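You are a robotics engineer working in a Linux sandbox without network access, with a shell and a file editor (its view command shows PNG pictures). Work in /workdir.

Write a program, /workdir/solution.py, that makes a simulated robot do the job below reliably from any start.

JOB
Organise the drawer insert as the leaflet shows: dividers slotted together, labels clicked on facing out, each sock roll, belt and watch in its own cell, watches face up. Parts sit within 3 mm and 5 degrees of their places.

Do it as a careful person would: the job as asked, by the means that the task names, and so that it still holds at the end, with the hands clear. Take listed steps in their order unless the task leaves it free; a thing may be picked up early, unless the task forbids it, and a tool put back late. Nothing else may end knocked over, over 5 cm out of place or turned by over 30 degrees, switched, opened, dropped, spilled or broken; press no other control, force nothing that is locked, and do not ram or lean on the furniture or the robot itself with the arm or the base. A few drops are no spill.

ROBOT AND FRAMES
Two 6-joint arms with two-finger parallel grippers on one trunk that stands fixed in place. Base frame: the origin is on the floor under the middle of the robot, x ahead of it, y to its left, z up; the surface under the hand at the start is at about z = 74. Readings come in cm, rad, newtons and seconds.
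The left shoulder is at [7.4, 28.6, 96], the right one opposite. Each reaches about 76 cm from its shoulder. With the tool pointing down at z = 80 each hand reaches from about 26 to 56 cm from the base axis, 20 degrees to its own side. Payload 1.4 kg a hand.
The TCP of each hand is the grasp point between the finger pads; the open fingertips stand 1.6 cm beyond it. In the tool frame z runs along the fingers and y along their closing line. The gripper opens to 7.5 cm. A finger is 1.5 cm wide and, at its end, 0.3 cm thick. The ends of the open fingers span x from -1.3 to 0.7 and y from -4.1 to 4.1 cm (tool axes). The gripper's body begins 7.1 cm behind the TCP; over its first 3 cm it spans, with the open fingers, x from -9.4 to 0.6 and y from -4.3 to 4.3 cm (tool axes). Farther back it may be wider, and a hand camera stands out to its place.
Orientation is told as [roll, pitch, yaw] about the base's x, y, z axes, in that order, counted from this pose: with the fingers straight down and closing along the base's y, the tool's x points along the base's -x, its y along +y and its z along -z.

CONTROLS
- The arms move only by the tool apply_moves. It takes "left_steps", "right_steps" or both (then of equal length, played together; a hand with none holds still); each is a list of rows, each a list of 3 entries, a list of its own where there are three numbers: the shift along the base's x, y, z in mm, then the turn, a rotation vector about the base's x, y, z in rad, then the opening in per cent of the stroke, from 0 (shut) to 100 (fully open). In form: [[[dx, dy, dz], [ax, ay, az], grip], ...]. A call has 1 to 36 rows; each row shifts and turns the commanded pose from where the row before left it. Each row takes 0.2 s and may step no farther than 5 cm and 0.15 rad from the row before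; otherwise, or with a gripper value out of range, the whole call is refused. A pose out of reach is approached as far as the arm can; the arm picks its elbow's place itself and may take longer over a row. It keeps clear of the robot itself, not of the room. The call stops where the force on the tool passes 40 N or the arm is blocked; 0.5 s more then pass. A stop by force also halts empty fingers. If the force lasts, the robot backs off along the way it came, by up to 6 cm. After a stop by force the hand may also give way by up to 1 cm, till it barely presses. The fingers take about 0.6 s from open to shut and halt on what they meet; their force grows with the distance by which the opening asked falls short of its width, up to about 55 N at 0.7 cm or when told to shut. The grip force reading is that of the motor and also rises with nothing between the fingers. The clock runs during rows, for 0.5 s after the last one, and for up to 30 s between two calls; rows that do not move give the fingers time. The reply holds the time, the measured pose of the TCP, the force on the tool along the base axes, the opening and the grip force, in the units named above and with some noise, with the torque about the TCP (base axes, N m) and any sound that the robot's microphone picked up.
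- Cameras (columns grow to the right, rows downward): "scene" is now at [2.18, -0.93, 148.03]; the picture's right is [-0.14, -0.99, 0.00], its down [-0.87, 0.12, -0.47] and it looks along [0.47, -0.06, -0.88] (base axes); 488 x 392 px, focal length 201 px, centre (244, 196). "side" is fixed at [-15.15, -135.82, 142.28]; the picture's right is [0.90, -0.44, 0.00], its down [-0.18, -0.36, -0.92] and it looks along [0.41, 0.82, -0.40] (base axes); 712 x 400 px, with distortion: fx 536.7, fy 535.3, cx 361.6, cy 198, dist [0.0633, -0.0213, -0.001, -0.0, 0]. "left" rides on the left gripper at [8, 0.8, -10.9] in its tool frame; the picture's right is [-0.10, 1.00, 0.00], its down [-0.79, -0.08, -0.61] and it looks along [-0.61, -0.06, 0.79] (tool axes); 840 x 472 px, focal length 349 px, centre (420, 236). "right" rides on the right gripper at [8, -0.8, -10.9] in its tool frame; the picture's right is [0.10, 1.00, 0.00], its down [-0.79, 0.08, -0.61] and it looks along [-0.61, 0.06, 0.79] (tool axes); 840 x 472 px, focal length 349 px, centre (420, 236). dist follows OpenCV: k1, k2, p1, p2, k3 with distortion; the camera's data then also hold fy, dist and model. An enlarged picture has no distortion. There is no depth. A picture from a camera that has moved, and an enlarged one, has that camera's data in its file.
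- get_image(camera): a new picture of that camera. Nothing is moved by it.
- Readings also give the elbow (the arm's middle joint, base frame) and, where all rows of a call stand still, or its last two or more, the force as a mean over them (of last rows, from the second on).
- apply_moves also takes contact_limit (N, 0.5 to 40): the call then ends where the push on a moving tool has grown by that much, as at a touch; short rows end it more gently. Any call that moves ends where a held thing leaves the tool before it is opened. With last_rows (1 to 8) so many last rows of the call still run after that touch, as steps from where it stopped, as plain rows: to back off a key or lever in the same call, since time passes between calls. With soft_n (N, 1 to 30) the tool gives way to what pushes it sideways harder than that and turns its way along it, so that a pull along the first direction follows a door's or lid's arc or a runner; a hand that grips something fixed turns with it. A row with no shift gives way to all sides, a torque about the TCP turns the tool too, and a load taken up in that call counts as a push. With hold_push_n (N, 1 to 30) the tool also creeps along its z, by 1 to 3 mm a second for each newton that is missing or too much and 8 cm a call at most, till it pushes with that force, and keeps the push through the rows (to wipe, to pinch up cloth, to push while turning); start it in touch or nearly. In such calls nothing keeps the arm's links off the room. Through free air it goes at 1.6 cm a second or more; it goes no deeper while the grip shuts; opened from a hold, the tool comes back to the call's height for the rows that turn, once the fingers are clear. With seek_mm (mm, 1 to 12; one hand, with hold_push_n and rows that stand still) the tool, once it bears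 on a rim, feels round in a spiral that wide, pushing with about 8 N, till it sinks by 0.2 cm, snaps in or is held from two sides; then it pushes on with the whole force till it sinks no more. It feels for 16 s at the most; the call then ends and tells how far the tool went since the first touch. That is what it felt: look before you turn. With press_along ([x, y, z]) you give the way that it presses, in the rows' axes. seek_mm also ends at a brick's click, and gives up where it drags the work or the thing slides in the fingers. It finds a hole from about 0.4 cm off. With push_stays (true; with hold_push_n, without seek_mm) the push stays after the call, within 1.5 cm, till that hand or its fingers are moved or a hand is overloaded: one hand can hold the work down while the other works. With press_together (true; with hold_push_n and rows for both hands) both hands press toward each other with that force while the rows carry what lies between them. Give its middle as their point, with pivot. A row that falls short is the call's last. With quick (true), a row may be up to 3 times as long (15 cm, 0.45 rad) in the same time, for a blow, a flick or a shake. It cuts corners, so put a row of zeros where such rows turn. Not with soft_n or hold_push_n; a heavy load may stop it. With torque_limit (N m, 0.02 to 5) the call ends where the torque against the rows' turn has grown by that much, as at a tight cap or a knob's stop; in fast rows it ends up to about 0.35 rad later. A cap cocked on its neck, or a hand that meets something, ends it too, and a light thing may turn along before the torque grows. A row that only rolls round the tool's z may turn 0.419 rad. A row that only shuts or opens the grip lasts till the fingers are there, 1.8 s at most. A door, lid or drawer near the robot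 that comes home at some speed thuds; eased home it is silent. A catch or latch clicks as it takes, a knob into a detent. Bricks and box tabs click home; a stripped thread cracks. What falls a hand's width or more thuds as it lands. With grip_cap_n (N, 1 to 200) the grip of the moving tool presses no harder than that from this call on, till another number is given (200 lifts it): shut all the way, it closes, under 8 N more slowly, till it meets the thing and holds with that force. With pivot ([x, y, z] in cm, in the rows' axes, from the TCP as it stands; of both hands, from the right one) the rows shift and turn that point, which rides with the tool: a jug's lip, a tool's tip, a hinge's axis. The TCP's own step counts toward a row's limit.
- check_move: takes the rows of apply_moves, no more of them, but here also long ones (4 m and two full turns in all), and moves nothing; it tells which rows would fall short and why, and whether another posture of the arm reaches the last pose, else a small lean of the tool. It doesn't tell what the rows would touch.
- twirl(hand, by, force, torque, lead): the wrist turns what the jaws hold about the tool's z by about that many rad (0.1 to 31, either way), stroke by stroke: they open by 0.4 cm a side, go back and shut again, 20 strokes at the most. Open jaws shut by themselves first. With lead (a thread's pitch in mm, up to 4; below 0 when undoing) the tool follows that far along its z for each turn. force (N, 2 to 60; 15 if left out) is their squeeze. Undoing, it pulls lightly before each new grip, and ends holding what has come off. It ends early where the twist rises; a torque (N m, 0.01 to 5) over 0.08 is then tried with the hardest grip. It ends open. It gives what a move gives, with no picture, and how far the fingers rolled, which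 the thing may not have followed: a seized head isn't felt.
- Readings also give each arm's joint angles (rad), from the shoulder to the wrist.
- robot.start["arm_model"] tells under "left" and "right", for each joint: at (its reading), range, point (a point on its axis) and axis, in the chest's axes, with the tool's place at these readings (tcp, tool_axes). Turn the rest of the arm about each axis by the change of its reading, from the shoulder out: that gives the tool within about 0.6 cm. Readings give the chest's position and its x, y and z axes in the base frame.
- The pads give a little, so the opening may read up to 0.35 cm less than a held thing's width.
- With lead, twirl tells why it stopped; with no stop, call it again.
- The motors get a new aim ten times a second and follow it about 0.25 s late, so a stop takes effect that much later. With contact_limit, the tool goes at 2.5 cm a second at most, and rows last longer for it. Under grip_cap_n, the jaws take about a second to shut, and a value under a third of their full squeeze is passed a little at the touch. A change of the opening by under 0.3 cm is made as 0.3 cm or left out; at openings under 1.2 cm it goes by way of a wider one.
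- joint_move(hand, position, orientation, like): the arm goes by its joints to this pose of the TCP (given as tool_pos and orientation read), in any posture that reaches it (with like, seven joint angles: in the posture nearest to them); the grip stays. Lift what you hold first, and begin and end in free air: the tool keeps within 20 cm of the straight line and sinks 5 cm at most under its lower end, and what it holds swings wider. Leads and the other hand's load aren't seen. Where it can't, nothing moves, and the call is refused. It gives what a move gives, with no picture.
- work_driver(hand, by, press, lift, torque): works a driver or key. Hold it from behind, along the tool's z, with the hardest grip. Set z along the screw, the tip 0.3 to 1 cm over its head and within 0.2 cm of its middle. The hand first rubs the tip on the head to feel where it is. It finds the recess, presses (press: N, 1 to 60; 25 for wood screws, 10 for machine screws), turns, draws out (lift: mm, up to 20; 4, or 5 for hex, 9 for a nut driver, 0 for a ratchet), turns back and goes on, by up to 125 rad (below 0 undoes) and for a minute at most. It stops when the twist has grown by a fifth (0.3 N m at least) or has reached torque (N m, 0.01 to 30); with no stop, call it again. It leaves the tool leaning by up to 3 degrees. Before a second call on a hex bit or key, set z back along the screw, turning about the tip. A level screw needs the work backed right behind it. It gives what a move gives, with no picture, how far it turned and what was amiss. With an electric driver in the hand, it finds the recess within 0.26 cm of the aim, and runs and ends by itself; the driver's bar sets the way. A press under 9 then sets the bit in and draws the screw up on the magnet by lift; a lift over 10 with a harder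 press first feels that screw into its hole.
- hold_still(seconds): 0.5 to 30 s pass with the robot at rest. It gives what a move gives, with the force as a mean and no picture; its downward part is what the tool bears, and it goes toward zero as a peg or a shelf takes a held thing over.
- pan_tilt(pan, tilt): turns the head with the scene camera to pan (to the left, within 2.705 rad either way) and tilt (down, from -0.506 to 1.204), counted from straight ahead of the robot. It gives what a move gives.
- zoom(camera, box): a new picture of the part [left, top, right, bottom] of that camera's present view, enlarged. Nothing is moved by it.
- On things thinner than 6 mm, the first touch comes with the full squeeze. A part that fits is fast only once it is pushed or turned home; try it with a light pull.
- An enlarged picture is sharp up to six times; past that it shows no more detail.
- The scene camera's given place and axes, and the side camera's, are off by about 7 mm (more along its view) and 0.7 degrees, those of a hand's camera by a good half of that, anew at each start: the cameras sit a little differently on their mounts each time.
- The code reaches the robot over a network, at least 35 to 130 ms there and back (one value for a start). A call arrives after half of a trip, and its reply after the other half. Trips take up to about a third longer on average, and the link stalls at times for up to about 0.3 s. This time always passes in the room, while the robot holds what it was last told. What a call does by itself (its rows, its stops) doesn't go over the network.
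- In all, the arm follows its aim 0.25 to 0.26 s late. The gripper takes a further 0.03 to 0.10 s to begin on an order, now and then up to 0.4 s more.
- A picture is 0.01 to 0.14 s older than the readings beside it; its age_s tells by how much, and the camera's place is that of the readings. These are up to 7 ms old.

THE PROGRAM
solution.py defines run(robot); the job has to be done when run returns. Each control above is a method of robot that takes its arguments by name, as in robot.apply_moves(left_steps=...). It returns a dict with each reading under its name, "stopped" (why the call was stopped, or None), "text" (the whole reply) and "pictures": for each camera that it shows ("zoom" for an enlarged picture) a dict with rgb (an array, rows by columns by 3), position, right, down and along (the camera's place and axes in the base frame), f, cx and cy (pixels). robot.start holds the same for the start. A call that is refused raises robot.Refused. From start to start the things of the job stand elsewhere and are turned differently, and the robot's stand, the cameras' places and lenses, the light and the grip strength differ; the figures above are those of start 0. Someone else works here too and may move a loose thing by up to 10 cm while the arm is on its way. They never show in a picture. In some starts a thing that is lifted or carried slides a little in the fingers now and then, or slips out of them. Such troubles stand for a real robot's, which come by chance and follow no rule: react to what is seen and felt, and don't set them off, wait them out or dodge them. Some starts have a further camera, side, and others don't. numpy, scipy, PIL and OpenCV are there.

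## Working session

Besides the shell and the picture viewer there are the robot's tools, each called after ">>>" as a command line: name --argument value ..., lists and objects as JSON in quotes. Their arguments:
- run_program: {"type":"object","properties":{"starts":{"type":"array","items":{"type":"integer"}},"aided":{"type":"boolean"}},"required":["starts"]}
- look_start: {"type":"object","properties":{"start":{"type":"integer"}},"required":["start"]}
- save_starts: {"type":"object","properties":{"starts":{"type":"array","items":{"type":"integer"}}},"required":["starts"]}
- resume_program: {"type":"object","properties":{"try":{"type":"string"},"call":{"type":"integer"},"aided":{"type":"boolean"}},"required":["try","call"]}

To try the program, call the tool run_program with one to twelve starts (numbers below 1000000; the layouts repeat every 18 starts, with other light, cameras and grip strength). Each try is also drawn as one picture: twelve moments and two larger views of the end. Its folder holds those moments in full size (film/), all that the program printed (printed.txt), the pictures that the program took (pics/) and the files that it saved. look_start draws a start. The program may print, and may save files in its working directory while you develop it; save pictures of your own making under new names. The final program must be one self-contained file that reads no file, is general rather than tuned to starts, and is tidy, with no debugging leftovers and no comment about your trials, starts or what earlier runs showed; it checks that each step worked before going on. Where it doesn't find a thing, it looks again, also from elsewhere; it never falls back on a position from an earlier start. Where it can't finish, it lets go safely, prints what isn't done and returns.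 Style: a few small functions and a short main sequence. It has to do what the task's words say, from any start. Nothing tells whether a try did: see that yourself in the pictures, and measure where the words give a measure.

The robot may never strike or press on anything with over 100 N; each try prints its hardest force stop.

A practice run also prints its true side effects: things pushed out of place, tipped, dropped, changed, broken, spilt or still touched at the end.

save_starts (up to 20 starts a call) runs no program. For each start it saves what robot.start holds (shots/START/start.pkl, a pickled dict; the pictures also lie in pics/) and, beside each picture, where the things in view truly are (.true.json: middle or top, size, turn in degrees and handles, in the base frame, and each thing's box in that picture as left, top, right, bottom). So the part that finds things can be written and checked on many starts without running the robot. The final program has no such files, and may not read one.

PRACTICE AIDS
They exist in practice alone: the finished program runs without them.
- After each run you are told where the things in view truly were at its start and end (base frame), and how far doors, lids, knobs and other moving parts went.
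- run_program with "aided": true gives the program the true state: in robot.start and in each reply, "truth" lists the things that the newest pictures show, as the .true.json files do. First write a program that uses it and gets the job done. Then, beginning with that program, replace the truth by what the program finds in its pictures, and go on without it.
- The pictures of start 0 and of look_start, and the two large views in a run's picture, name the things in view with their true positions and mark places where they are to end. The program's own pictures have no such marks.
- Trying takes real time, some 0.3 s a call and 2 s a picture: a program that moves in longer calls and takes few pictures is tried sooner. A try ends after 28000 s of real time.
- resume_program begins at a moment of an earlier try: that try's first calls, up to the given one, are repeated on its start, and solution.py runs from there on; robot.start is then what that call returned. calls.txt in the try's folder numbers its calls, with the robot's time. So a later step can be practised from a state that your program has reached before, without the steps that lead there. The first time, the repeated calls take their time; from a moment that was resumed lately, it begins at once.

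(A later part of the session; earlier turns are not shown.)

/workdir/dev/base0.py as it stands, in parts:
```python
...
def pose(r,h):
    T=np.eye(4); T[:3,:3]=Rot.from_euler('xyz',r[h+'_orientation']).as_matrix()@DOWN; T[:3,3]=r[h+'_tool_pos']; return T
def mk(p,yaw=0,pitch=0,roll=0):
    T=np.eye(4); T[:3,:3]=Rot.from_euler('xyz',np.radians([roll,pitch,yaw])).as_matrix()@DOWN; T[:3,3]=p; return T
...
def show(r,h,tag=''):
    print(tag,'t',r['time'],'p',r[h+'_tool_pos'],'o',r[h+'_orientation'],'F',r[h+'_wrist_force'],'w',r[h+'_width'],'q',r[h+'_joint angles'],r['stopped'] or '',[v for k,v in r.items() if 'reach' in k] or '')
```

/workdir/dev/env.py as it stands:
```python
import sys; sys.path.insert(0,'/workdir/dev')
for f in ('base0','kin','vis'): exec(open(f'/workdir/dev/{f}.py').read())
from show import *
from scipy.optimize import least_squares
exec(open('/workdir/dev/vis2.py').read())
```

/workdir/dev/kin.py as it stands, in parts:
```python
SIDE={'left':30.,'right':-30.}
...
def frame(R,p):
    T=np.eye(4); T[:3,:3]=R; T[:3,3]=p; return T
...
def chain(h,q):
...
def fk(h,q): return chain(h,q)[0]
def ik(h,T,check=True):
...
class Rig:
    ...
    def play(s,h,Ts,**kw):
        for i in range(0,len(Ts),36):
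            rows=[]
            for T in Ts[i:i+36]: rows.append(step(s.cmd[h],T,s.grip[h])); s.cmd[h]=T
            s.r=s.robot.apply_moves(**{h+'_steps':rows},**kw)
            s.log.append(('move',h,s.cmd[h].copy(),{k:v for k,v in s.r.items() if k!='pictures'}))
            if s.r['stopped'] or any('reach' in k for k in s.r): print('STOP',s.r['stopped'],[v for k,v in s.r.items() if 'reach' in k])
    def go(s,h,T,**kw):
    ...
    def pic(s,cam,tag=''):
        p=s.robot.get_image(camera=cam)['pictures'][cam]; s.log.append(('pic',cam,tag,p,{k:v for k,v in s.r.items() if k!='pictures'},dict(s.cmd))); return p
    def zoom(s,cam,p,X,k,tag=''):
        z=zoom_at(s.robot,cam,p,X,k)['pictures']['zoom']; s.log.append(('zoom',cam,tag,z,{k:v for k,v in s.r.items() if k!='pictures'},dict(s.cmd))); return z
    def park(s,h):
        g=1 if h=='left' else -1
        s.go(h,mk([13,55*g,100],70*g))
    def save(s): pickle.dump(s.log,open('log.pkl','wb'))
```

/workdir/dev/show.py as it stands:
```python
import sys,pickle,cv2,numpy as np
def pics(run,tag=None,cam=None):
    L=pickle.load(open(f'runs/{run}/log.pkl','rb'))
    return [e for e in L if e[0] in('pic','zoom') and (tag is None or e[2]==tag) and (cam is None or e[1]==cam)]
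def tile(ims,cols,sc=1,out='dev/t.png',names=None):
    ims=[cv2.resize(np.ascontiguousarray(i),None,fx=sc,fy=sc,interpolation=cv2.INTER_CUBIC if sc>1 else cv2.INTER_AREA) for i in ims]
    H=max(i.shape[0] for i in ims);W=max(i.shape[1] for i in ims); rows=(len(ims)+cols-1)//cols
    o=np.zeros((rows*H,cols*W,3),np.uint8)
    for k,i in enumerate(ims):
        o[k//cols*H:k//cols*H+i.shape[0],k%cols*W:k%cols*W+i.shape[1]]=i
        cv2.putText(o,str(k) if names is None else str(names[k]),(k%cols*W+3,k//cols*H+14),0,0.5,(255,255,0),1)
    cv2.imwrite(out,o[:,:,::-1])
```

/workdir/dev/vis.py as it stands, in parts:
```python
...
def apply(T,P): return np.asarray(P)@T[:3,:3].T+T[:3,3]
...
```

View /workdir/dev/t.png

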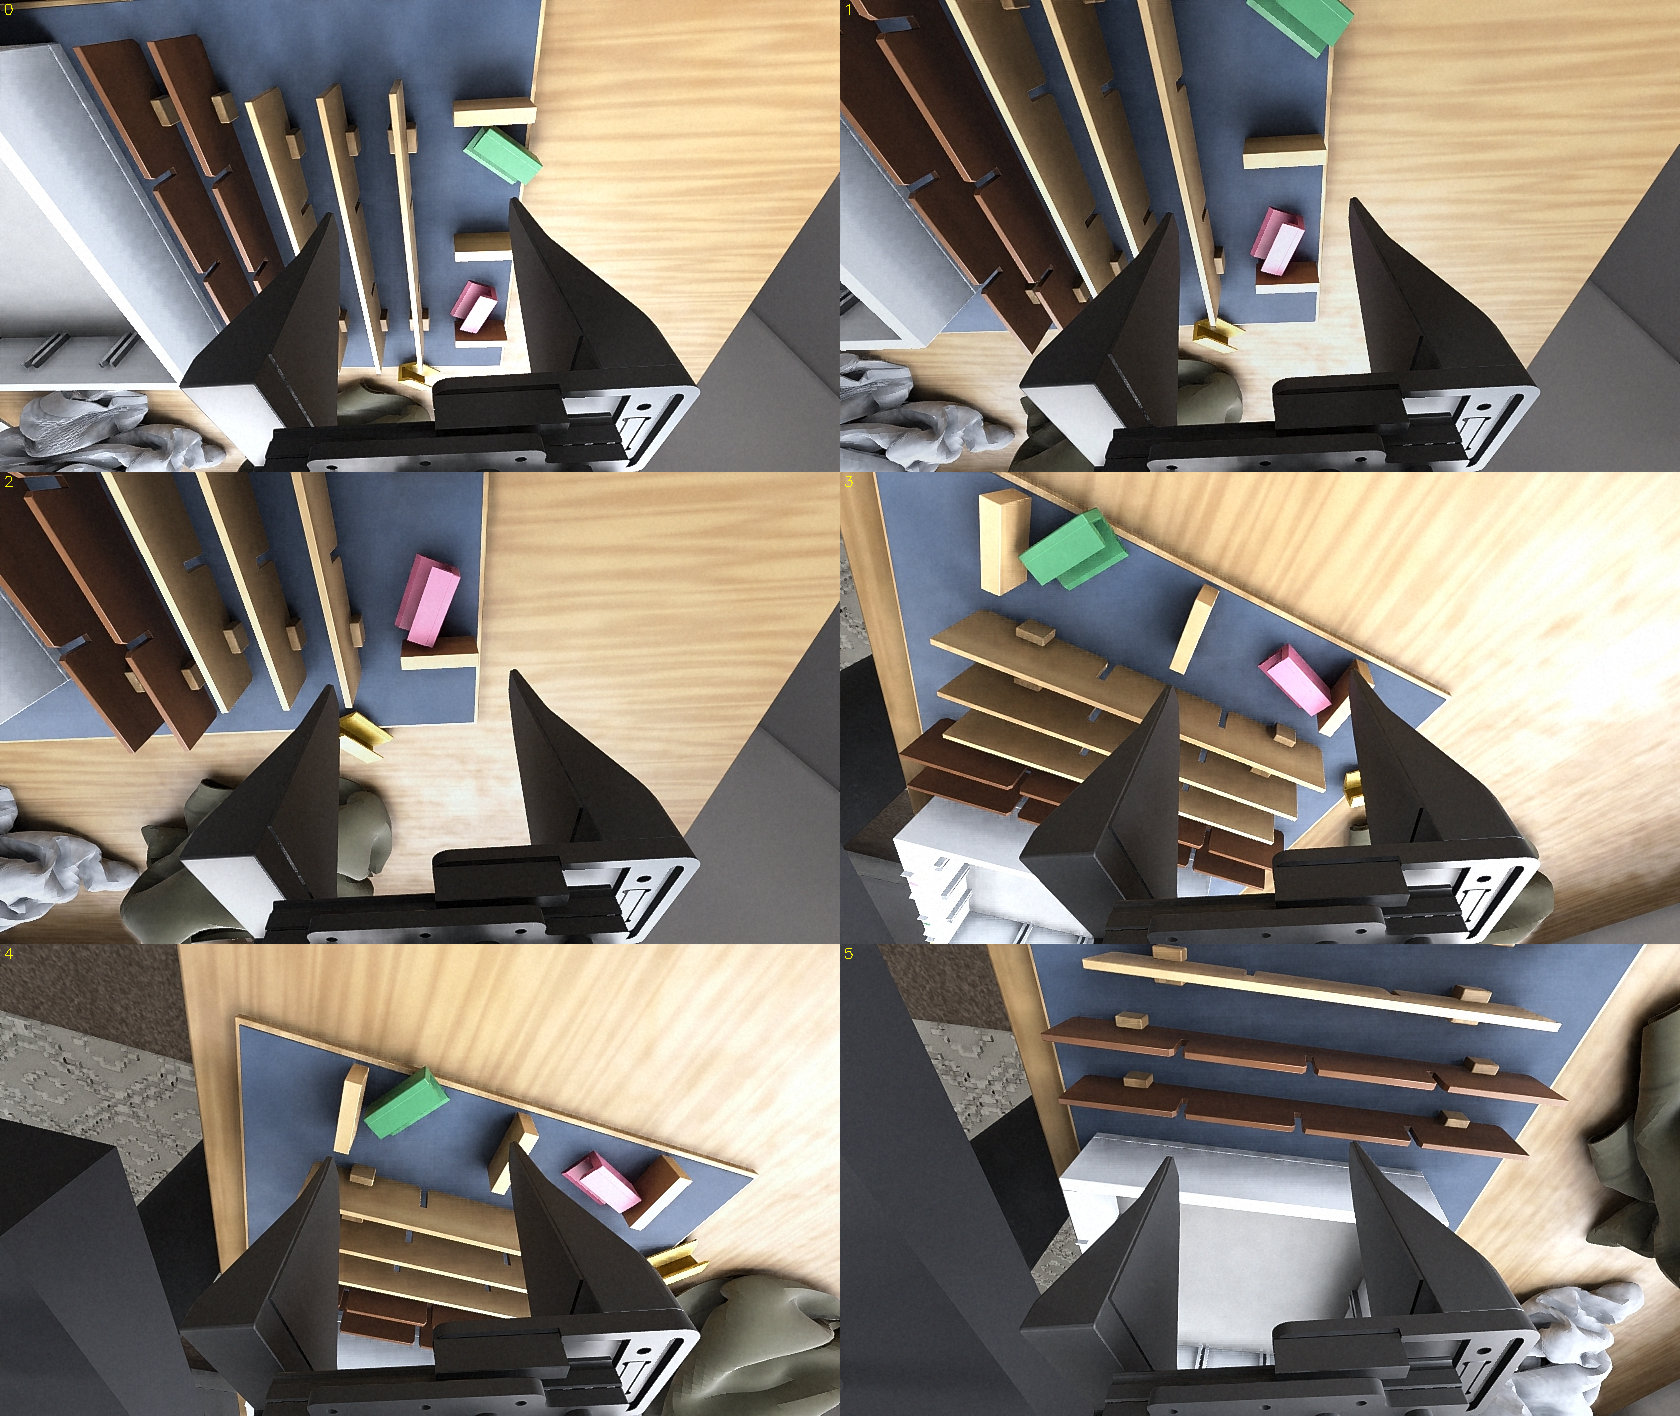

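View /workdir/dev/t2.png

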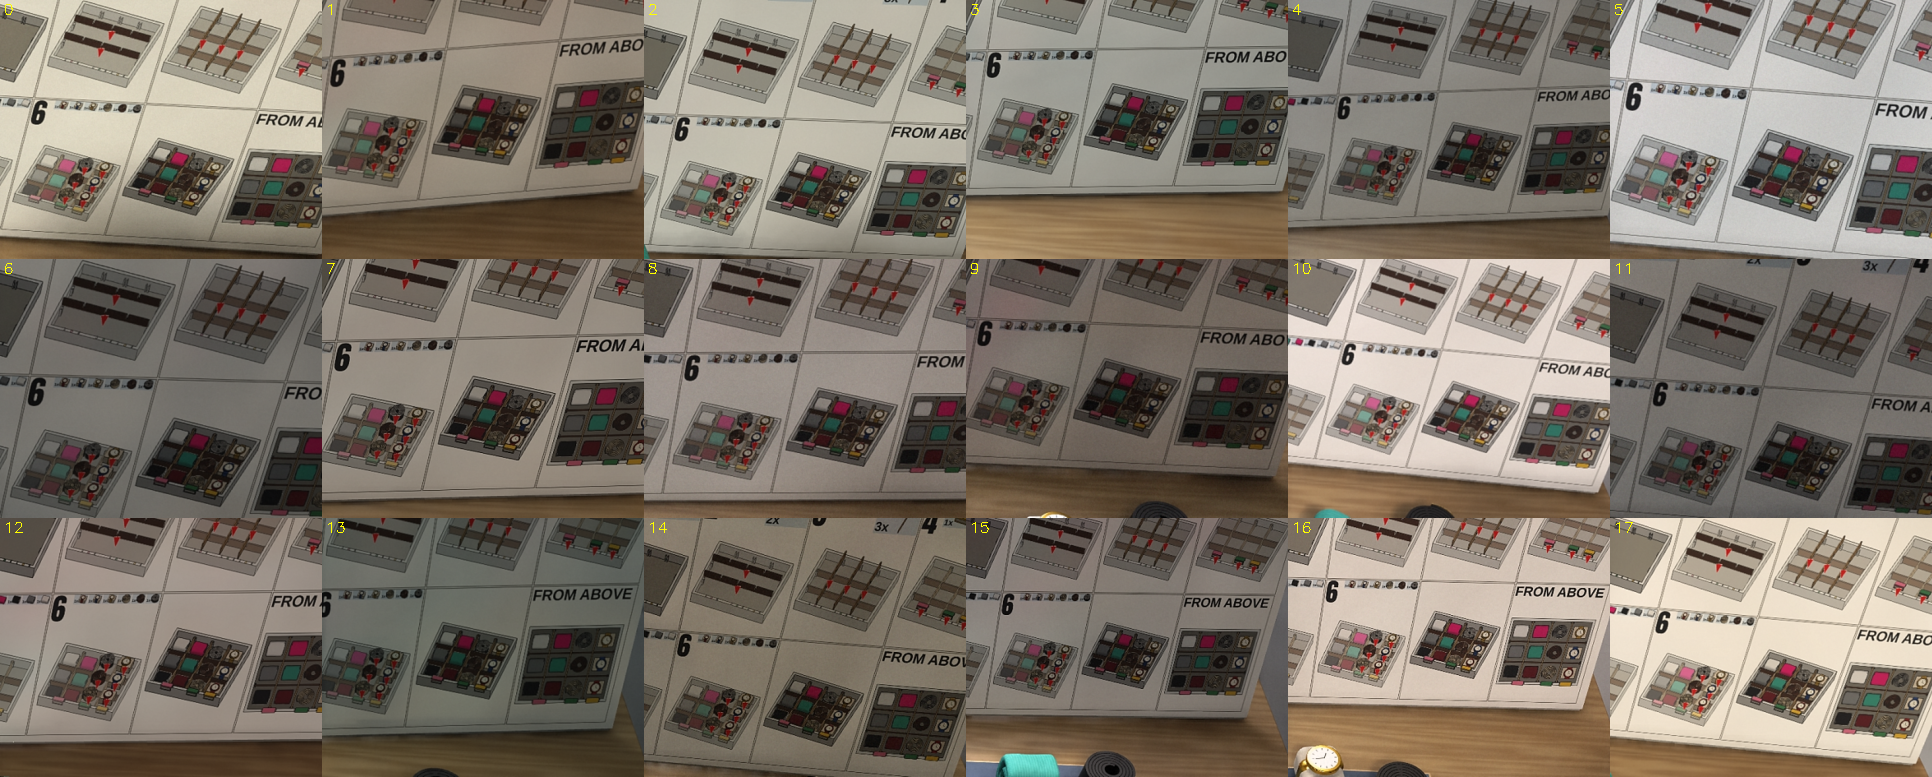

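```bash
cd /workdir; cat > dev/t1.py <<'E'
exec(open('dev/env.py').read())
import glob
ims=[];n=[]
for s in range(9):
  for k in ('009','010'):
    f=glob.glob(f'runs/00[45]_start{s}/pics/{k}_zoom.png')[0]; ims.append(cv2.imread(f)[:,:,::-1]); n.append(s)
tile(ims,6,0.66,'dev/t.png',n)
ims=[];n=[]
for s in range(9,18):
  for k in ('009','010'):
    f=glob.glob(f'runs/00[45]_start{s}/pics/{k}_zoom.png')[0]; ims.append(cv2.imread(f)[:,:,::-1]); n.append(s)
tile(ims,6,0.66,'dev/t2.png',n)
E
python3 dev/t1.py
```

```text
(no output)
```

View /workdir/dev/t.png

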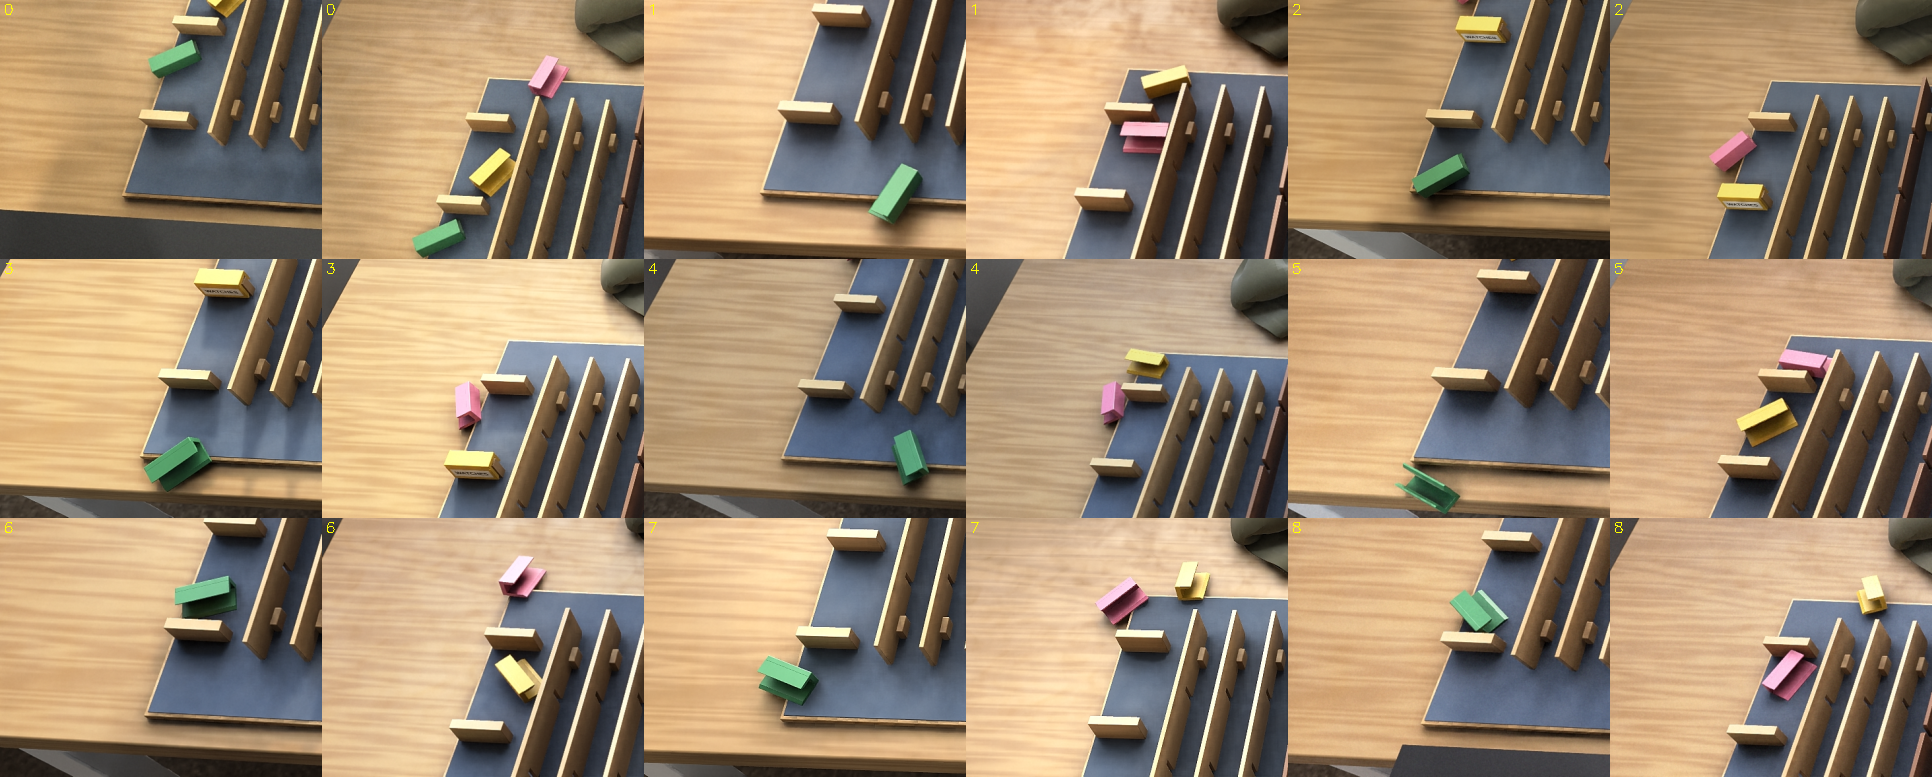

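View /workdir/dev/t2.png

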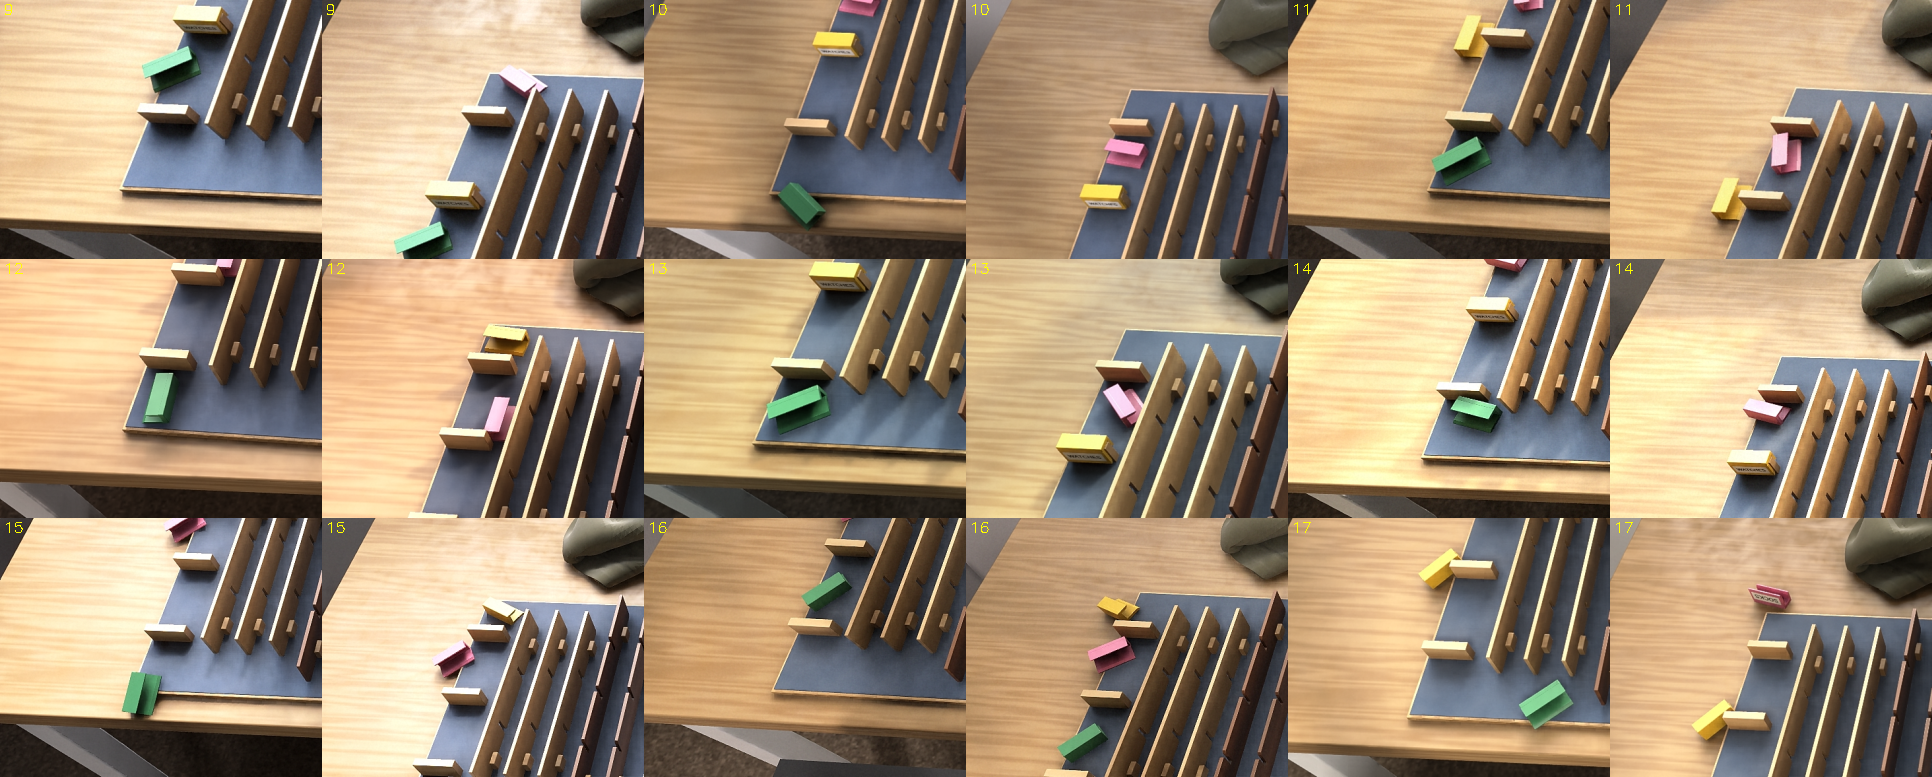

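```bash
cd /workdir; cat > dev/t1.py <<'E'
exec(open('dev/env.py').read())
L=pickle.load(open('runs/006_start8/log.pkl','rb'))
for h in SIDE:
  prev=None; D=[]
  for e in L:
    if e[0]=='move' and e[1]==h:
        qc=ik(h,e[2],False); qm=ik(h,pose(e[3],h),False)
        if prev is not None: D.append((qc-prev,qc-qm))
        prev=qc
  D=np.array(D)
  for j in range(6):
    m=D[:,0,j]; e=np.degrees(D[:,1,j])
    print(h,j,'pos %.2f+-%.2f'%(e[m>.05].mean(),e[m>.05].std()),'neg %.2f+-%.2f'%(e[m<-.05].mean(),e[m<-.05].std()))
print(e if 0 else [ (k,v) for k,v in L[3][3].items() if k!='truth'][:40] if L[3][0]=='move' else L[3][4].keys())
E
python3 dev/t1.py; sed -n 1,200p dev/g3.py | head -60
```

```text
left 0 pos 0.24+-0.22 neg -0.49+-0.29
left 1 pos 0.52+-0.25 neg -0.82+-0.33
left 2 pos 0.45+-0.35 neg -0.46+-0.35
left 3 pos 0.53+-0.22 neg -0.63+-0.34
left 4 pos 0.50+-0.19 neg -0.57+-0.11
left 5 pos 0.57+-0.20 neg -0.34+-0.28
right 0 pos 0.12+-0.24 neg -0.23+-0.18
right 1 pos 1.01+-0.25 neg -0.96+-0.15
right 2 pos 0.39+-0.27 neg -0.98+-0.67
right 3 pos 0.89+-0.38 neg -0.39+-0.33
right 4 pos 0.62+-0.13 neg -0.58+-0.08
right 5 pos 0.42+-0.16 neg -0.28+-0.24
dict_keys(['stopped', 'text', 'time', 'left_tool_pos', 'left_orientation', 'left_wrist_force', 'left_torque', 'left_width', 'left_grasp_force', 'left_joint angles', 'left_elbow', 'right_tool_pos', 'right_orientation', 'right_wrist_force', 'right_torque', 'right_width', 'right_grasp_force', 'right_joint angles', 'right_elbow', 'chest position', 'chest axes', 'head pan, tilt', 'truth'])
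exec(open('dev/env.py').read())
out=pickle.load(open('dev/fit8.pkl','rb'))
K=frame(np.eye(3),[35.5,6,0]); B=moved(K,kit()); P,D=outline(B)
def lever(h,q):
    T,pt,ax=chain(h,q); m=[0,1.4,1.0,0.4,0.4,0.9]
    com=[pt[0],(pt[1]+pt[2])/2,(pt[2]+pt[3])/2,(pt[3]+pt[4])/2,pt[4]+3*T[:3,2],apply(T,[-3.5,0,-9])]
    return np.array([sum(m[k]*np.cross(com[k]-pt[j],[0,0,-0.098])@ax[j] for k in range(j,6)) for j in range(6)])
L=pickle.load(open('runs/006_start8/log.pkl','rb'))
def lastdir(h,e):
    Q=[ik(h,pose(m[3],h),False) for m in L if m[0]=='move' and m[1]==h and m[3]['time']<=e[4]['time']]
    return np.tanh((Q[-1]-Q[-2])/0.02)
def model(h,x,c):
    Tr,q,tau,dr,given=c[:5]
    q2=q+x[:6]+x[12:18]*tau+x[18:24]*np.tanh(tau/0.05)+x[27:33]*dr
    return frame(np.eye(3),x[24:27])@fk(h,q2)@inv(Tr)@given@twist(x[6:12])
def info(o):
    v=View(o[1][3],o[2]); v.mask=o[3]; ok=v.sees(v.px(P))&~hidden(B,v.T[:3,3],P); p,d=P[ok],D[ok]; e,n,w=find_edges(v,p,d,2)
    f=lambda x:((v.px(p,v.T@twist(x))-e)*n).sum(1)*w
    J=np.column_stack([(f(d)-f(0*d))/1e-5 for d in np.eye(6)*1e-5]); H=J.T@J/len(J)*20/0.3**2
    return np.linalg.inv(H+np.diag([.01]*3+[1]*3))
for h in SIDE:
  O=[o for o in out if o[0]==h and o[4]>0.85]; C=[]
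  for o in O:
    Tr=pose(o[1][4],h); q=ik(h,Tr,False); S=info(o); W=np.linalg.cholesky(np.linalg.inv(S+np.diag([.05**2]*3+[.002**2]*3))).T
    C.append((Tr,q,lever(h,q),lastdir(h,o[1]),View(o[1][3]).given,W,np.sqrt(np.diag(S))))
  for name,s in (('offsets',(1e-6,1e-6,1e-6)),('+comp',(.02,1e-6,1e-6)),('+play',(.02,.02,1e-6)),('+dir',(.02,1e-6,.02)),('all',(.02,.02,.02))):
    sig=np.r_[[.05]*6,[.4]*3,[.01]*3,[s[0]]*6,[s[1]]*6,[.05]*3,[s[2]]*6]
    def f(x,raw=False):
        r=[]
        for o,c in zip(O,C):
            d=inv(o[2])@model(h,x,c); d=np.r_[d[:3,3],Rot.from_matrix(d[:3,:3]).as_rotvec()]; r+=list(d if raw else c[5]@d)
        return np.r_[r,x/sig]
    s=least_squares(f,np.zeros(33),loss='cauchy',f_scale=2,x_scale=sig); x=s.x; r=s.fun[:-33].reshape(-1,6)
    print(h,len(O),name,'cost %.1f'%s.cost,np.median(abs(r),0))
  print(' off',np.degrees(x[:6]),'cam',x[6:9],np.degrees(x[9:12]),'\n comp',np.degrees(x[12:18]),'play',np.degrees(x[18:24]),'base',x[24:27],'dir',np.degrees(x[27:]))
  for d,c,o in zip(f(x,True)[:-33].reshape(-1,6),C,O): print(o[1][2],np.round(d[:3]*10,1),np.round(np.degrees(d[3:]),2),'sd',np.round(c[6][:3]*10,1))
```

```bash
cd /workdir; cat > dev/t1.py <<'E'
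exec(open('dev/env.py').read())
L=pickle.load(open('runs/006_start8/log.pkl','rb'))
for h in SIDE:
  D=[]
  for e in L:
    if e[0]=='move' and e[1]==h:
        qc=ik(h,e[2],False); qm=ik(h,pose(e[3],h),False); T,pt,ax=chain(h,qm)
        F=np.array(e[3][h+'_wrist_force']); M=np.array(e[3][h+'_torque'])
        tau=np.array([ax[j]@(M+np.cross((T[:3,3]-pt[j])/100,F)) for j in range(6)])
        D.append((qc-qm,tau))
  D=np.array(D)
  for j in range(6):
    A=np.c_[D[:,0,j],np.ones(len(D))]; x=np.linalg.lstsq(A,D[:,1,j],rcond=None)[0]; print(h,j,x,'res',np.std(A@x-D[:,1,j]),'sd',D[:,1,j].std())
print(L[0][3]['text'])
E
python3 dev/t1.py
```

```text
left 0 [-17.312   0.005] res 0.2158749496798203 sd 0.24773589711059674
left 1 [4.668 0.116] res 0.40667881796209976 sd 0.4110883621241752
left 2 [-62.6     0.033] res 0.8230750408935525 sd 1.0409048646926256
left 3 [25.827  0.054] res 0.7118182872160917 sd 0.7662473324296556
left 4 [3.031 0.024] res 0.08815926474816448 sd 0.09228487560371962
left 5 [-4.862  0.004] res 0.08733088462642036 sd 0.09839631204451942
right 0 [-5.483 -0.075] res 0.19992348238245145 sd 0.20186363571976002
right 1 [21.149  0.078] res 0.43444444911959024 sd 0.5435137102326267
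right 2 [-54.871  -0.504] res 0.8988050376290365 sd 1.1920620624152274
right 3 [30.936 -0.327] res 0.8831883095340477 sd 0.9621539693425727
right 4 [-2.523 -0.008] res 0.07580124682072151 sd 0.079799687760264
right 5 [-7.994  0.024] res 0.13911320641932726 sd 0.14910416442425173
time: 4.5
left_tool_pos: [13.35, 55.5, 99.8]
left_orientation: [0.007, -0.003, 1.229]
left_wrist_force: [1.1, 3.7, 0.4]
left_mean force: [1.67, 3.92, 1.22]
left_torque: [0.04, 0.0, 0.05]
left_width: 7.5
left_grasp_force: 0.1
left_joint angles: [-1.278, 0.14, 0.0, 1.602, 1.395, 1.578, -0.049]
left_elbow: [7.62, 35.39, 122.1]
right_tool_pos: [28.97, -16.7, 102.83]
right_orientation: [0.016, -0.005, -0.002]
right_wrist_force: [-0.5, -0.6, -0.2]
right_mean force: [0.13, -0.15, 0.04]
right_torque: [0.02, -0.01, 0.0]
right_width: 7.5
right_grasp_force: 0.0
right_joint angles: [0.445, 0.127, 0.0, 1.497, 1.506, 1.559, 0.447]
right_elbow: [10.81, -27.71, 122.19]
left joints allow a turn about the tool's z of: [2.094, -2.269]
chest position: [-0.01, -0.02, 95.99]
chest axes: [[1.0, 0.0, 0.0], [0.0, 1.0, 0.0], [0.0, 0.0, 1.0]]
head pan, tilt: [0.084, 1.134]
```

```bash
cd /workdir; cat > dev/e4.py <<'E'
def settle(R,h,qt,lag,n=6):
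    out=[]
    for it in range(n):
        q=ik(h,pose(R.r,h),False); qc=ik(h,R.cmd[h],False); e=qt-q; on=abs(e)>np.radians(0.04); s=(e>0).astype(int); j=np.arange(6)
        qc=np.where(on,qt+lag[s,j],qc); T=fk(h,qc)
        R.play(h,[T]); q2=ik(h,pose(R.r,h),False)
        lag[s[on],j[on]]=(qc-q2)[on]
        out.append((q,qc,q2,qt))
    return out
def run(robot):
    R=Rig(robot); r=robot.start; c=np.array([35.5,6,0])
    R.park('right'); R.go('left',mk([35,50,92],20))
    for g in (100,75,50,25,0,100):
        R.grip['left']=g; R.play('left',[R.cmd['left']]*4); p=R.pic('left','fing')
        if g in (100,0): R.log.append(('zoom','left','fingz',robot.zoom(camera='left',box=[280,170,560,327])['pictures']['zoom'],dict(R.r),dict(R.cmd)))
    rng=np.random.default_rng(0); lag=np.radians([[-.3,-.6,-.5,-.5,-.5,-.3],[.2,.6,.4,.5,.5,.4]]); M=[]
    for k in range(8):
        T=mk([38,15,95]+rng.uniform(-1,1,3)*(3 if k%2==0 else 0.3),-60+rng.uniform(-2,2)) if k%2==0 else T@frame(np.eye(3),rng.uniform(-.2,.2,3))
        if k%2==0: R.go('left',T)
        M.append(settle(R,'left',ik('left',T),lag))
    R.log.append(('settle',M))
    t0=R.r['time']; a=[]
    for k in range(3): R.r=robot.hold_still(seconds=5); a.append(R.r['left_tool_pos'])
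    print('creep',a)
    # views of the left gripper by the scene camera
    R.r=robot.pan_tilt(pan=0.05,tilt=1.0)
    R.go('left',mk([38,18,100],-60))
    for T in (mk([42,5,108],-90,-80),mk([42,5,108],-10,-5,-80),mk([48,12,108],0,-85,0)):
        if R.go('left',T): p=R.pic('scene','body'); R.zoom('scene',p,apply(pose(R.r,'left'),[0,0,-9]),2.6,'body')
    # hand-over closeness
    R.go('left',mk([38,18,100],-60)); R.go('right',mk([35,-25,100]))
    A=mk([36,0,96],-90,-45); print(ik('left',A)); R.go('left',A)
    for yaw in (0,):
        B=mk([36,0,96],0,0,45); print(ik('right',B)); R.grip['right']=45; R.grip['left']=60; R.play('left',[A]*3)
        for d in (14,8,5,3,1.5,0.5):
            R.go('right',B@frame(np.eye(3),[0,0,-d])); show(R.r,'right',d)
            if d in (14,8,0.5): R.pic('right','ho'); R.pic('left','ho')
        p=R.pic('scene','ho'); R.zoom('scene',p,[36,0,102],3,'ho')
        R.go('right',B@frame(np.eye(3),[0,0,-12]))
    R.go('right',mk([35,-25,100])); R.grip['right']=100; R.park('right'); R.grip['left']=100
    R.go('left',mk([38,18,100],-60))
    # labels and ribs
    for P,yaw,pit,X in (([-3,41,83],0,0,[-3.5,40.5,76]),([-3,41,83],70,0,[-3.5,40.5,76]),([-3,41,83],-70,0,[-3.5,40.5,76]),([0,43,83],-40,-25,[-3.5,40.5,76]),([9,40,83],0,0,[8,39.5,76]),([9,40,83],-20,-25,[8,39.5,76]),([9,41,83],-80,-25,[8,39.5,76]),([21,36,81],-40,-20,[21,34,75]),([21,34,81],-90,0,[21,34,75])):
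        if R.go('left',mk(c+P,yaw,pit)): p=R.pic('left','lab'); R.zoom('left',p,c+X,2.5,'labz')
    R.go('left',mk([38,28,97],-60))
    for P,yaw,pit,X in (([-10,7,85],0,0,[-12,7.5,80]),([-10,7,85],0,20,[-12,7.5,80]),([-12,4,84],-90,0,[-12,7.5,80]),([-13,4,84],0,-25,[-12.5,7.5,80]),([11,6,84],0,-20,[12,7.5,79]),([4,-13,84],-90,-25,[4,-15,79])):
        if R.go('left',mk(c+P+[0,0,4],yaw,pit)): R.go('left',mk(c+P,yaw,pit)); p=R.pic('left','rib'); R.zoom('left',p,c+X,2.5,'ribz'); R.go('left',mk(c+P+[0,0,4],yaw,pit))
    R.save()
E
cat dev/base0.py dev/kin.py > solution.py; echo "def apply(T,P): return np.asarray(P)@T[:3,:3].T+T[:3,3]" >> solution.py; cat dev/e4.py >> solution.py
cat > dev/t1.py <<'E'
exec(open('dev/env.py').read())
for T in (mk([42,5,108],-90,-80),mk([42,5,108],-10,-5,-80),mk([48,12,108],0,-85,0),mk([36,0,96],-90,-45)): print(ik('left',T,False),T[:3,2])
T=mk([36,0,96],0,0,45); print(ik('right',T,False),T[:3,2])
E
python3 dev/t1.py
```

```text
[-0.255  0.154  1.761  0.265 -1.263 -0.588] [ 0.    -0.985 -0.174]
[-0.22   0.574  1.234  1.002 -1.387  0.249] [-0.156 -0.972 -0.173]
[-0.609 -0.072  2.194 -0.445  0.606  0.061] [ 0.996  0.    -0.087]
[-0.619  0.24   1.745  0.631 -0.614 -0.782] [ 0.    -0.707 -0.707]
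[ 0.488  0.362  1.698  0.643  0.675 -0.643] [ 0.     0.707 -0.707]
```

>>> run_program --starts '[8]' --aided false

```text
start 8: the program ran to its end; ended at 200 s after 163 calls; force stops 0; side effects: none; picture: runs/007_start8/film.png
truly, at the start (base frame, cm): drawer insert middle [35.5, 6.0, 78.0], turned -90.0 degrees; long divider middle [37.5, 26.5, 76.8], turned 0.0 degrees; long divider middle [37.5, 30.3, 76.8], turned 0.0 degrees; short divider middle [37.5, 34.1, 76.8], turned 0.0 degrees; short divider middle [37.5, 37.9, 76.8], turned 0.0 degrees; short divider middle [37.5, 41.7, 76.8], turned 0.0 degrees; sock roll middle [41.9, -16.0, 77.2], turned -96.0 degrees; sock roll middle [24.6, -26.9, 77.2], turned 15.0 degrees; sock roll middle [41.9, -33.6, 77.2], turned -84.0 degrees; sock roll middle [33.2, -16.0, 77.2], turned -96.0 degrees; sock roll middle [51.5, -29.4, 77.2], turned 112.0 degrees; sock roll middle [28.9, -37.3, 77.2], turned -101.0 degrees; coiled belt middle [47.1, -43.5, 75.5], turned 95.0 degrees; coiled belt middle [24.5, -16.0, 76.3], turned 20.0 degrees; coiled belt middle [33.2, -24.8, 76.3], turned 130.0 degrees; padded watch middle [50.9, -13.7, 77.0], turned -173.0 degrees
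truly, at the end (base frame, cm): drawer insert middle [35.5, 6.0, 78.0], turned -90.0 degrees; long divider middle [37.5, 26.5, 76.8], turned 0.0 degrees; long divider middle [37.5, 30.3, 76.8], turned 0.0 degrees; short divider middle [37.5, 34.1, 76.8], turned 0.0 degrees; short divider middle [37.5, 37.9, 76.8], turned 0.0 degrees; short divider middle [37.5, 41.7, 76.8], turned 0.0 degrees; sock roll middle [41.9, -16.0, 77.2], turned -96.0 degrees; sock roll middle [24.6, -26.9, 77.2], turned 15.0 degrees; sock roll middle [41.9, -33.6, 77.2], turned -84.0 degrees; sock roll middle [33.2, -16.0, 77.2], turned -96.0 degrees; sock roll middle [51.5, -29.4, 77.2], turned 112.0 degrees; sock roll middle [28.9, -37.3, 77.2], turned -101.0 degrees; coiled belt middle [47.1, -43.5, 75.5], turned 95.0 degrees; coiled belt middle [24.5, -16.0, 76.3], turned 20.0 degrees; coiled belt middle [33.2, -24.8, 76.3], turned 130.0 degrees; padded watch middle [50.9, -13.7, 77.0], turned -173.0 degrees
creep [[35.9, 16.11, 95.67], [35.9, 16.11, 95.67], [35.9, 16.11, 95.67]]
[-0.619  0.24   1.745  0.631 -0.614 -0.782]
[ 0.488  0.362  1.698  0.643  0.675 -0.643]
14 t 113.4 p [35.75, -10.4, 106.07] o [0.77, 0.007, -0.002] F [-3.8, -0.1, -1.4] w 3.36 q [0.23, 0.255, 0.0, 1.412, 1.264, 0.824, 0.318]  
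8 t 115.2 p [36.17, -6.1, 102.24] o [0.796, -0.007, 0.003] F [1.4, -0.8, 2.3] w 3.36 q [0.335, 0.267, 0.0, 1.566, 0.981, 0.833, 0.457]  
5 t 116.7 p [35.83, -3.81, 100.1] o [0.796, -0.004, 0.005] F [-0.8, -1.3, 0.8] w 3.36 q [0.396, 0.283, 0.0, 1.637, 0.848, 0.852, 0.532]  
3 t 117.9 p [35.68, -2.37, 98.78] o [0.794, -0.004, 0.006] F [0.1, -1.0, 1.5] w 3.36 q [0.433, 0.298, 0.0, 1.67, 0.771, 0.866, 0.576]  
1.5 t 119.1 p [35.82, -1.39, 97.76] o [0.794, -0.004, 0.006] F [1.1, -0.3, 2.4] w 3.36 q [0.456, 0.321, 0.0, 1.684, 0.716, 0.874, 0.604]  
0.5 t 120.4 p [35.81, -0.97, 97.14] o [0.791, 0.0, -0.002] F [1.0, -2.4, 1.8] w 3.36 q [0.466, 0.33, 0.0, 1.698, 0.686, 0.883, 0.623]
```

```bash
cd /workdir; cat > dev/t1.py <<'E'
exec(open('dev/env.py').read())
L=pickle.load(open('runs/007_start8/log.pkl','rb'))
M=[e for e in L if e[0]=='settle'][0][1]
for m in M:
    print('err mm',[round(float(np.linalg.norm(fk('left',o)[:3,3]-fk('left',m[0][3])[:3,3])*10),1) for o in [m[0][0]]+[x[2] for x in m]])
for m in M[:3]:
    for q,qc,q2,qt in m: print(np.round(np.degrees(qt-q),2),np.round(np.degrees(qc-q2),2),np.round(np.degrees(q2-q),2))
    print()
P=[e for e in L if e[0] in('pic','zoom')]
tile([p[3]['rgb'] for p in P if p[2]=='body' and p[0]=='zoom']+[p[3]['rgb'] for p in P if p[2]=='ho' and p[0]=='zoom'],2,1.6,'dev/t.png')
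tile([p[3]['rgb'] for p in P if p[2]=='ho' and p[1]!='scene'],2,0.9,'dev/t2.png')
E
python3 dev/t1.py
```

```text
err mm [2.0, 1.3, 0.9, 1.0, 2.5, 2.1, 4.6]
err mm [5.7, 3.6, 2.7, 1.7, 0.4, 1.2, 0.9]
err mm [5.4, 2.5, 2.0, 2.6, 1.0, 1.1, 0.7]
err mm [2.8, 1.2, 0.8, 1.9, 1.3, 1.1, 1.5]
err mm [3.6, 1.4, 1.0, 0.4, 0.4, 0.2, 2.3]
err mm [1.4, 0.6, 0.7, 0.5, 1.8, 4.8, 1.4]
err mm [4.5, 4.8, 1.6, 4.6, 3.0, 3.9, 1.3]
err mm [4.0, 0.9, 0.7, 0.6, 1.1, 0.9, 0.5]
[ 0.03  0.3  -0.22  0.57  0.26 -0.72] [-0.12  0.42 -0.29  0.57  0.56 -0.23] [ 0.16  0.48 -0.43  0.5   0.2  -0.79]
[-0.12 -0.18  0.21  0.07  0.06  0.07] [-0.16 -0.81  0.69  0.48  0.35  0.2 ] [-0.26  0.03 -0.08  0.15  0.27  0.26]
[ 0.14 -0.21  0.29 -0.08 -0.21 -0.2 ] [ 0.1  -1.08  0.99 -0.62 -0.15 -0.3 ] [ 0.25  0.06 -0.02  0.03 -0.56 -0.13]
[-0.1  -0.27  0.31 -0.12  0.35 -0.06] [-0.03 -1.32  0.8  -0.64  0.34 -0.25] [-0.23 -0.03  0.5  -0.09  0.37 -0.11]
[ 0.13 -0.24 -0.19 -0.03 -0.02  0.05] [ 0.01 -0.78 -0.74 -0.45  0.25  0.3 ] [ 0.22 -0.79  0.26 -0.2   0.09 -0.05]
[-0.09  0.55 -0.45  0.17 -0.1   0.09] [ 0.1   0.79 -0.31  0.54 -0.22  0.34] [-0.22  0.18 -0.88  0.11 -0.03  0.05]

[ 0.42  0.33  0.58 -0.06 -0.08 -0.25] [ 0.1   0.58  0.33 -0.46 -0.19 -0.29] [ 0.33  0.54  1.05 -0.24 -0.11 -0.22]
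[ 0.1  -0.21 -0.47  0.18  0.03 -0.04] [ 0.33 -0.94 -0.38  0.1  -0.24 -0.13] [-0.13 -0.05 -0.4   0.62  0.04 -0.16]
[ 0.22 -0.16 -0.07 -0.44 -0.01  0.12] [ 0.39 -0.72 -0.4  -0.2  -0.2   0.34] [ 0.16 -0.38 -0.05 -0.7  -0.03  0.12]
[ 0.06  0.22 -0.02  0.26  0.02 -0.  ] [ 0.37  0.81 -0.61  0.35 -0.2   0.3 ] [ 0.07 -0.01  0.21  0.01 -0.01  0.04]
[-0.01  0.23 -0.23  0.25  0.02 -0.04] [ 0.27  0.84 -0.65  0.52 -0.13 -0.11] [ 0.1   0.2   0.03  0.09 -0.07 -0.22]
[-0.12  0.03 -0.25  0.17  0.1   0.18] [ 0.02  0.77 -0.72  0.48  0.37  0.36] [-0.04  0.07 -0.18  0.2   0.06  0.16]

[ 0.05 -0.23 -0.9   0.92  0.01  0.63] [ 0.13 -0.84 -0.83  0.85 -0.04  0.48] [ 0.29 -0.11 -0.8   0.54  0.04  0.51]
[-0.24 -0.12 -0.1   0.38 -0.04  0.12] [-0.12 -0.93 -0.53  1.01 -0.05  0.38] [-0.1  -0.03 -0.4   0.22  0.01  0.22]
[-0.14 -0.09  0.29  0.16 -0.05 -0.1 ] [-0.09 -0.64 -0.09  0.78 -0.15  0.03] [-0.17 -0.38  0.72  0.39 -0.09 -0.23]
[ 0.03  0.29 -0.42 -0.23  0.05  0.14] [-0.09  0.65 -0.27 -0.21  0.28  0.4 ] [ 0.    0.47 -0.68 -0.22  0.14  0.11]
[ 0.02 -0.18  0.26 -0.01 -0.1   0.02] [-0.03 -0.71  0.17 -0.23 -0.19  0.28] [-0.06 -0.11 -0.01  0.02 -0.06  0.12]
[ 0.08 -0.07  0.26 -0.04 -0.04 -0.09] [ 0.06 -0.87  0.37 -0.23 -0.15 -0.14] [ 0.16  0.09  0.07  0.   -0.04  0.07]
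```

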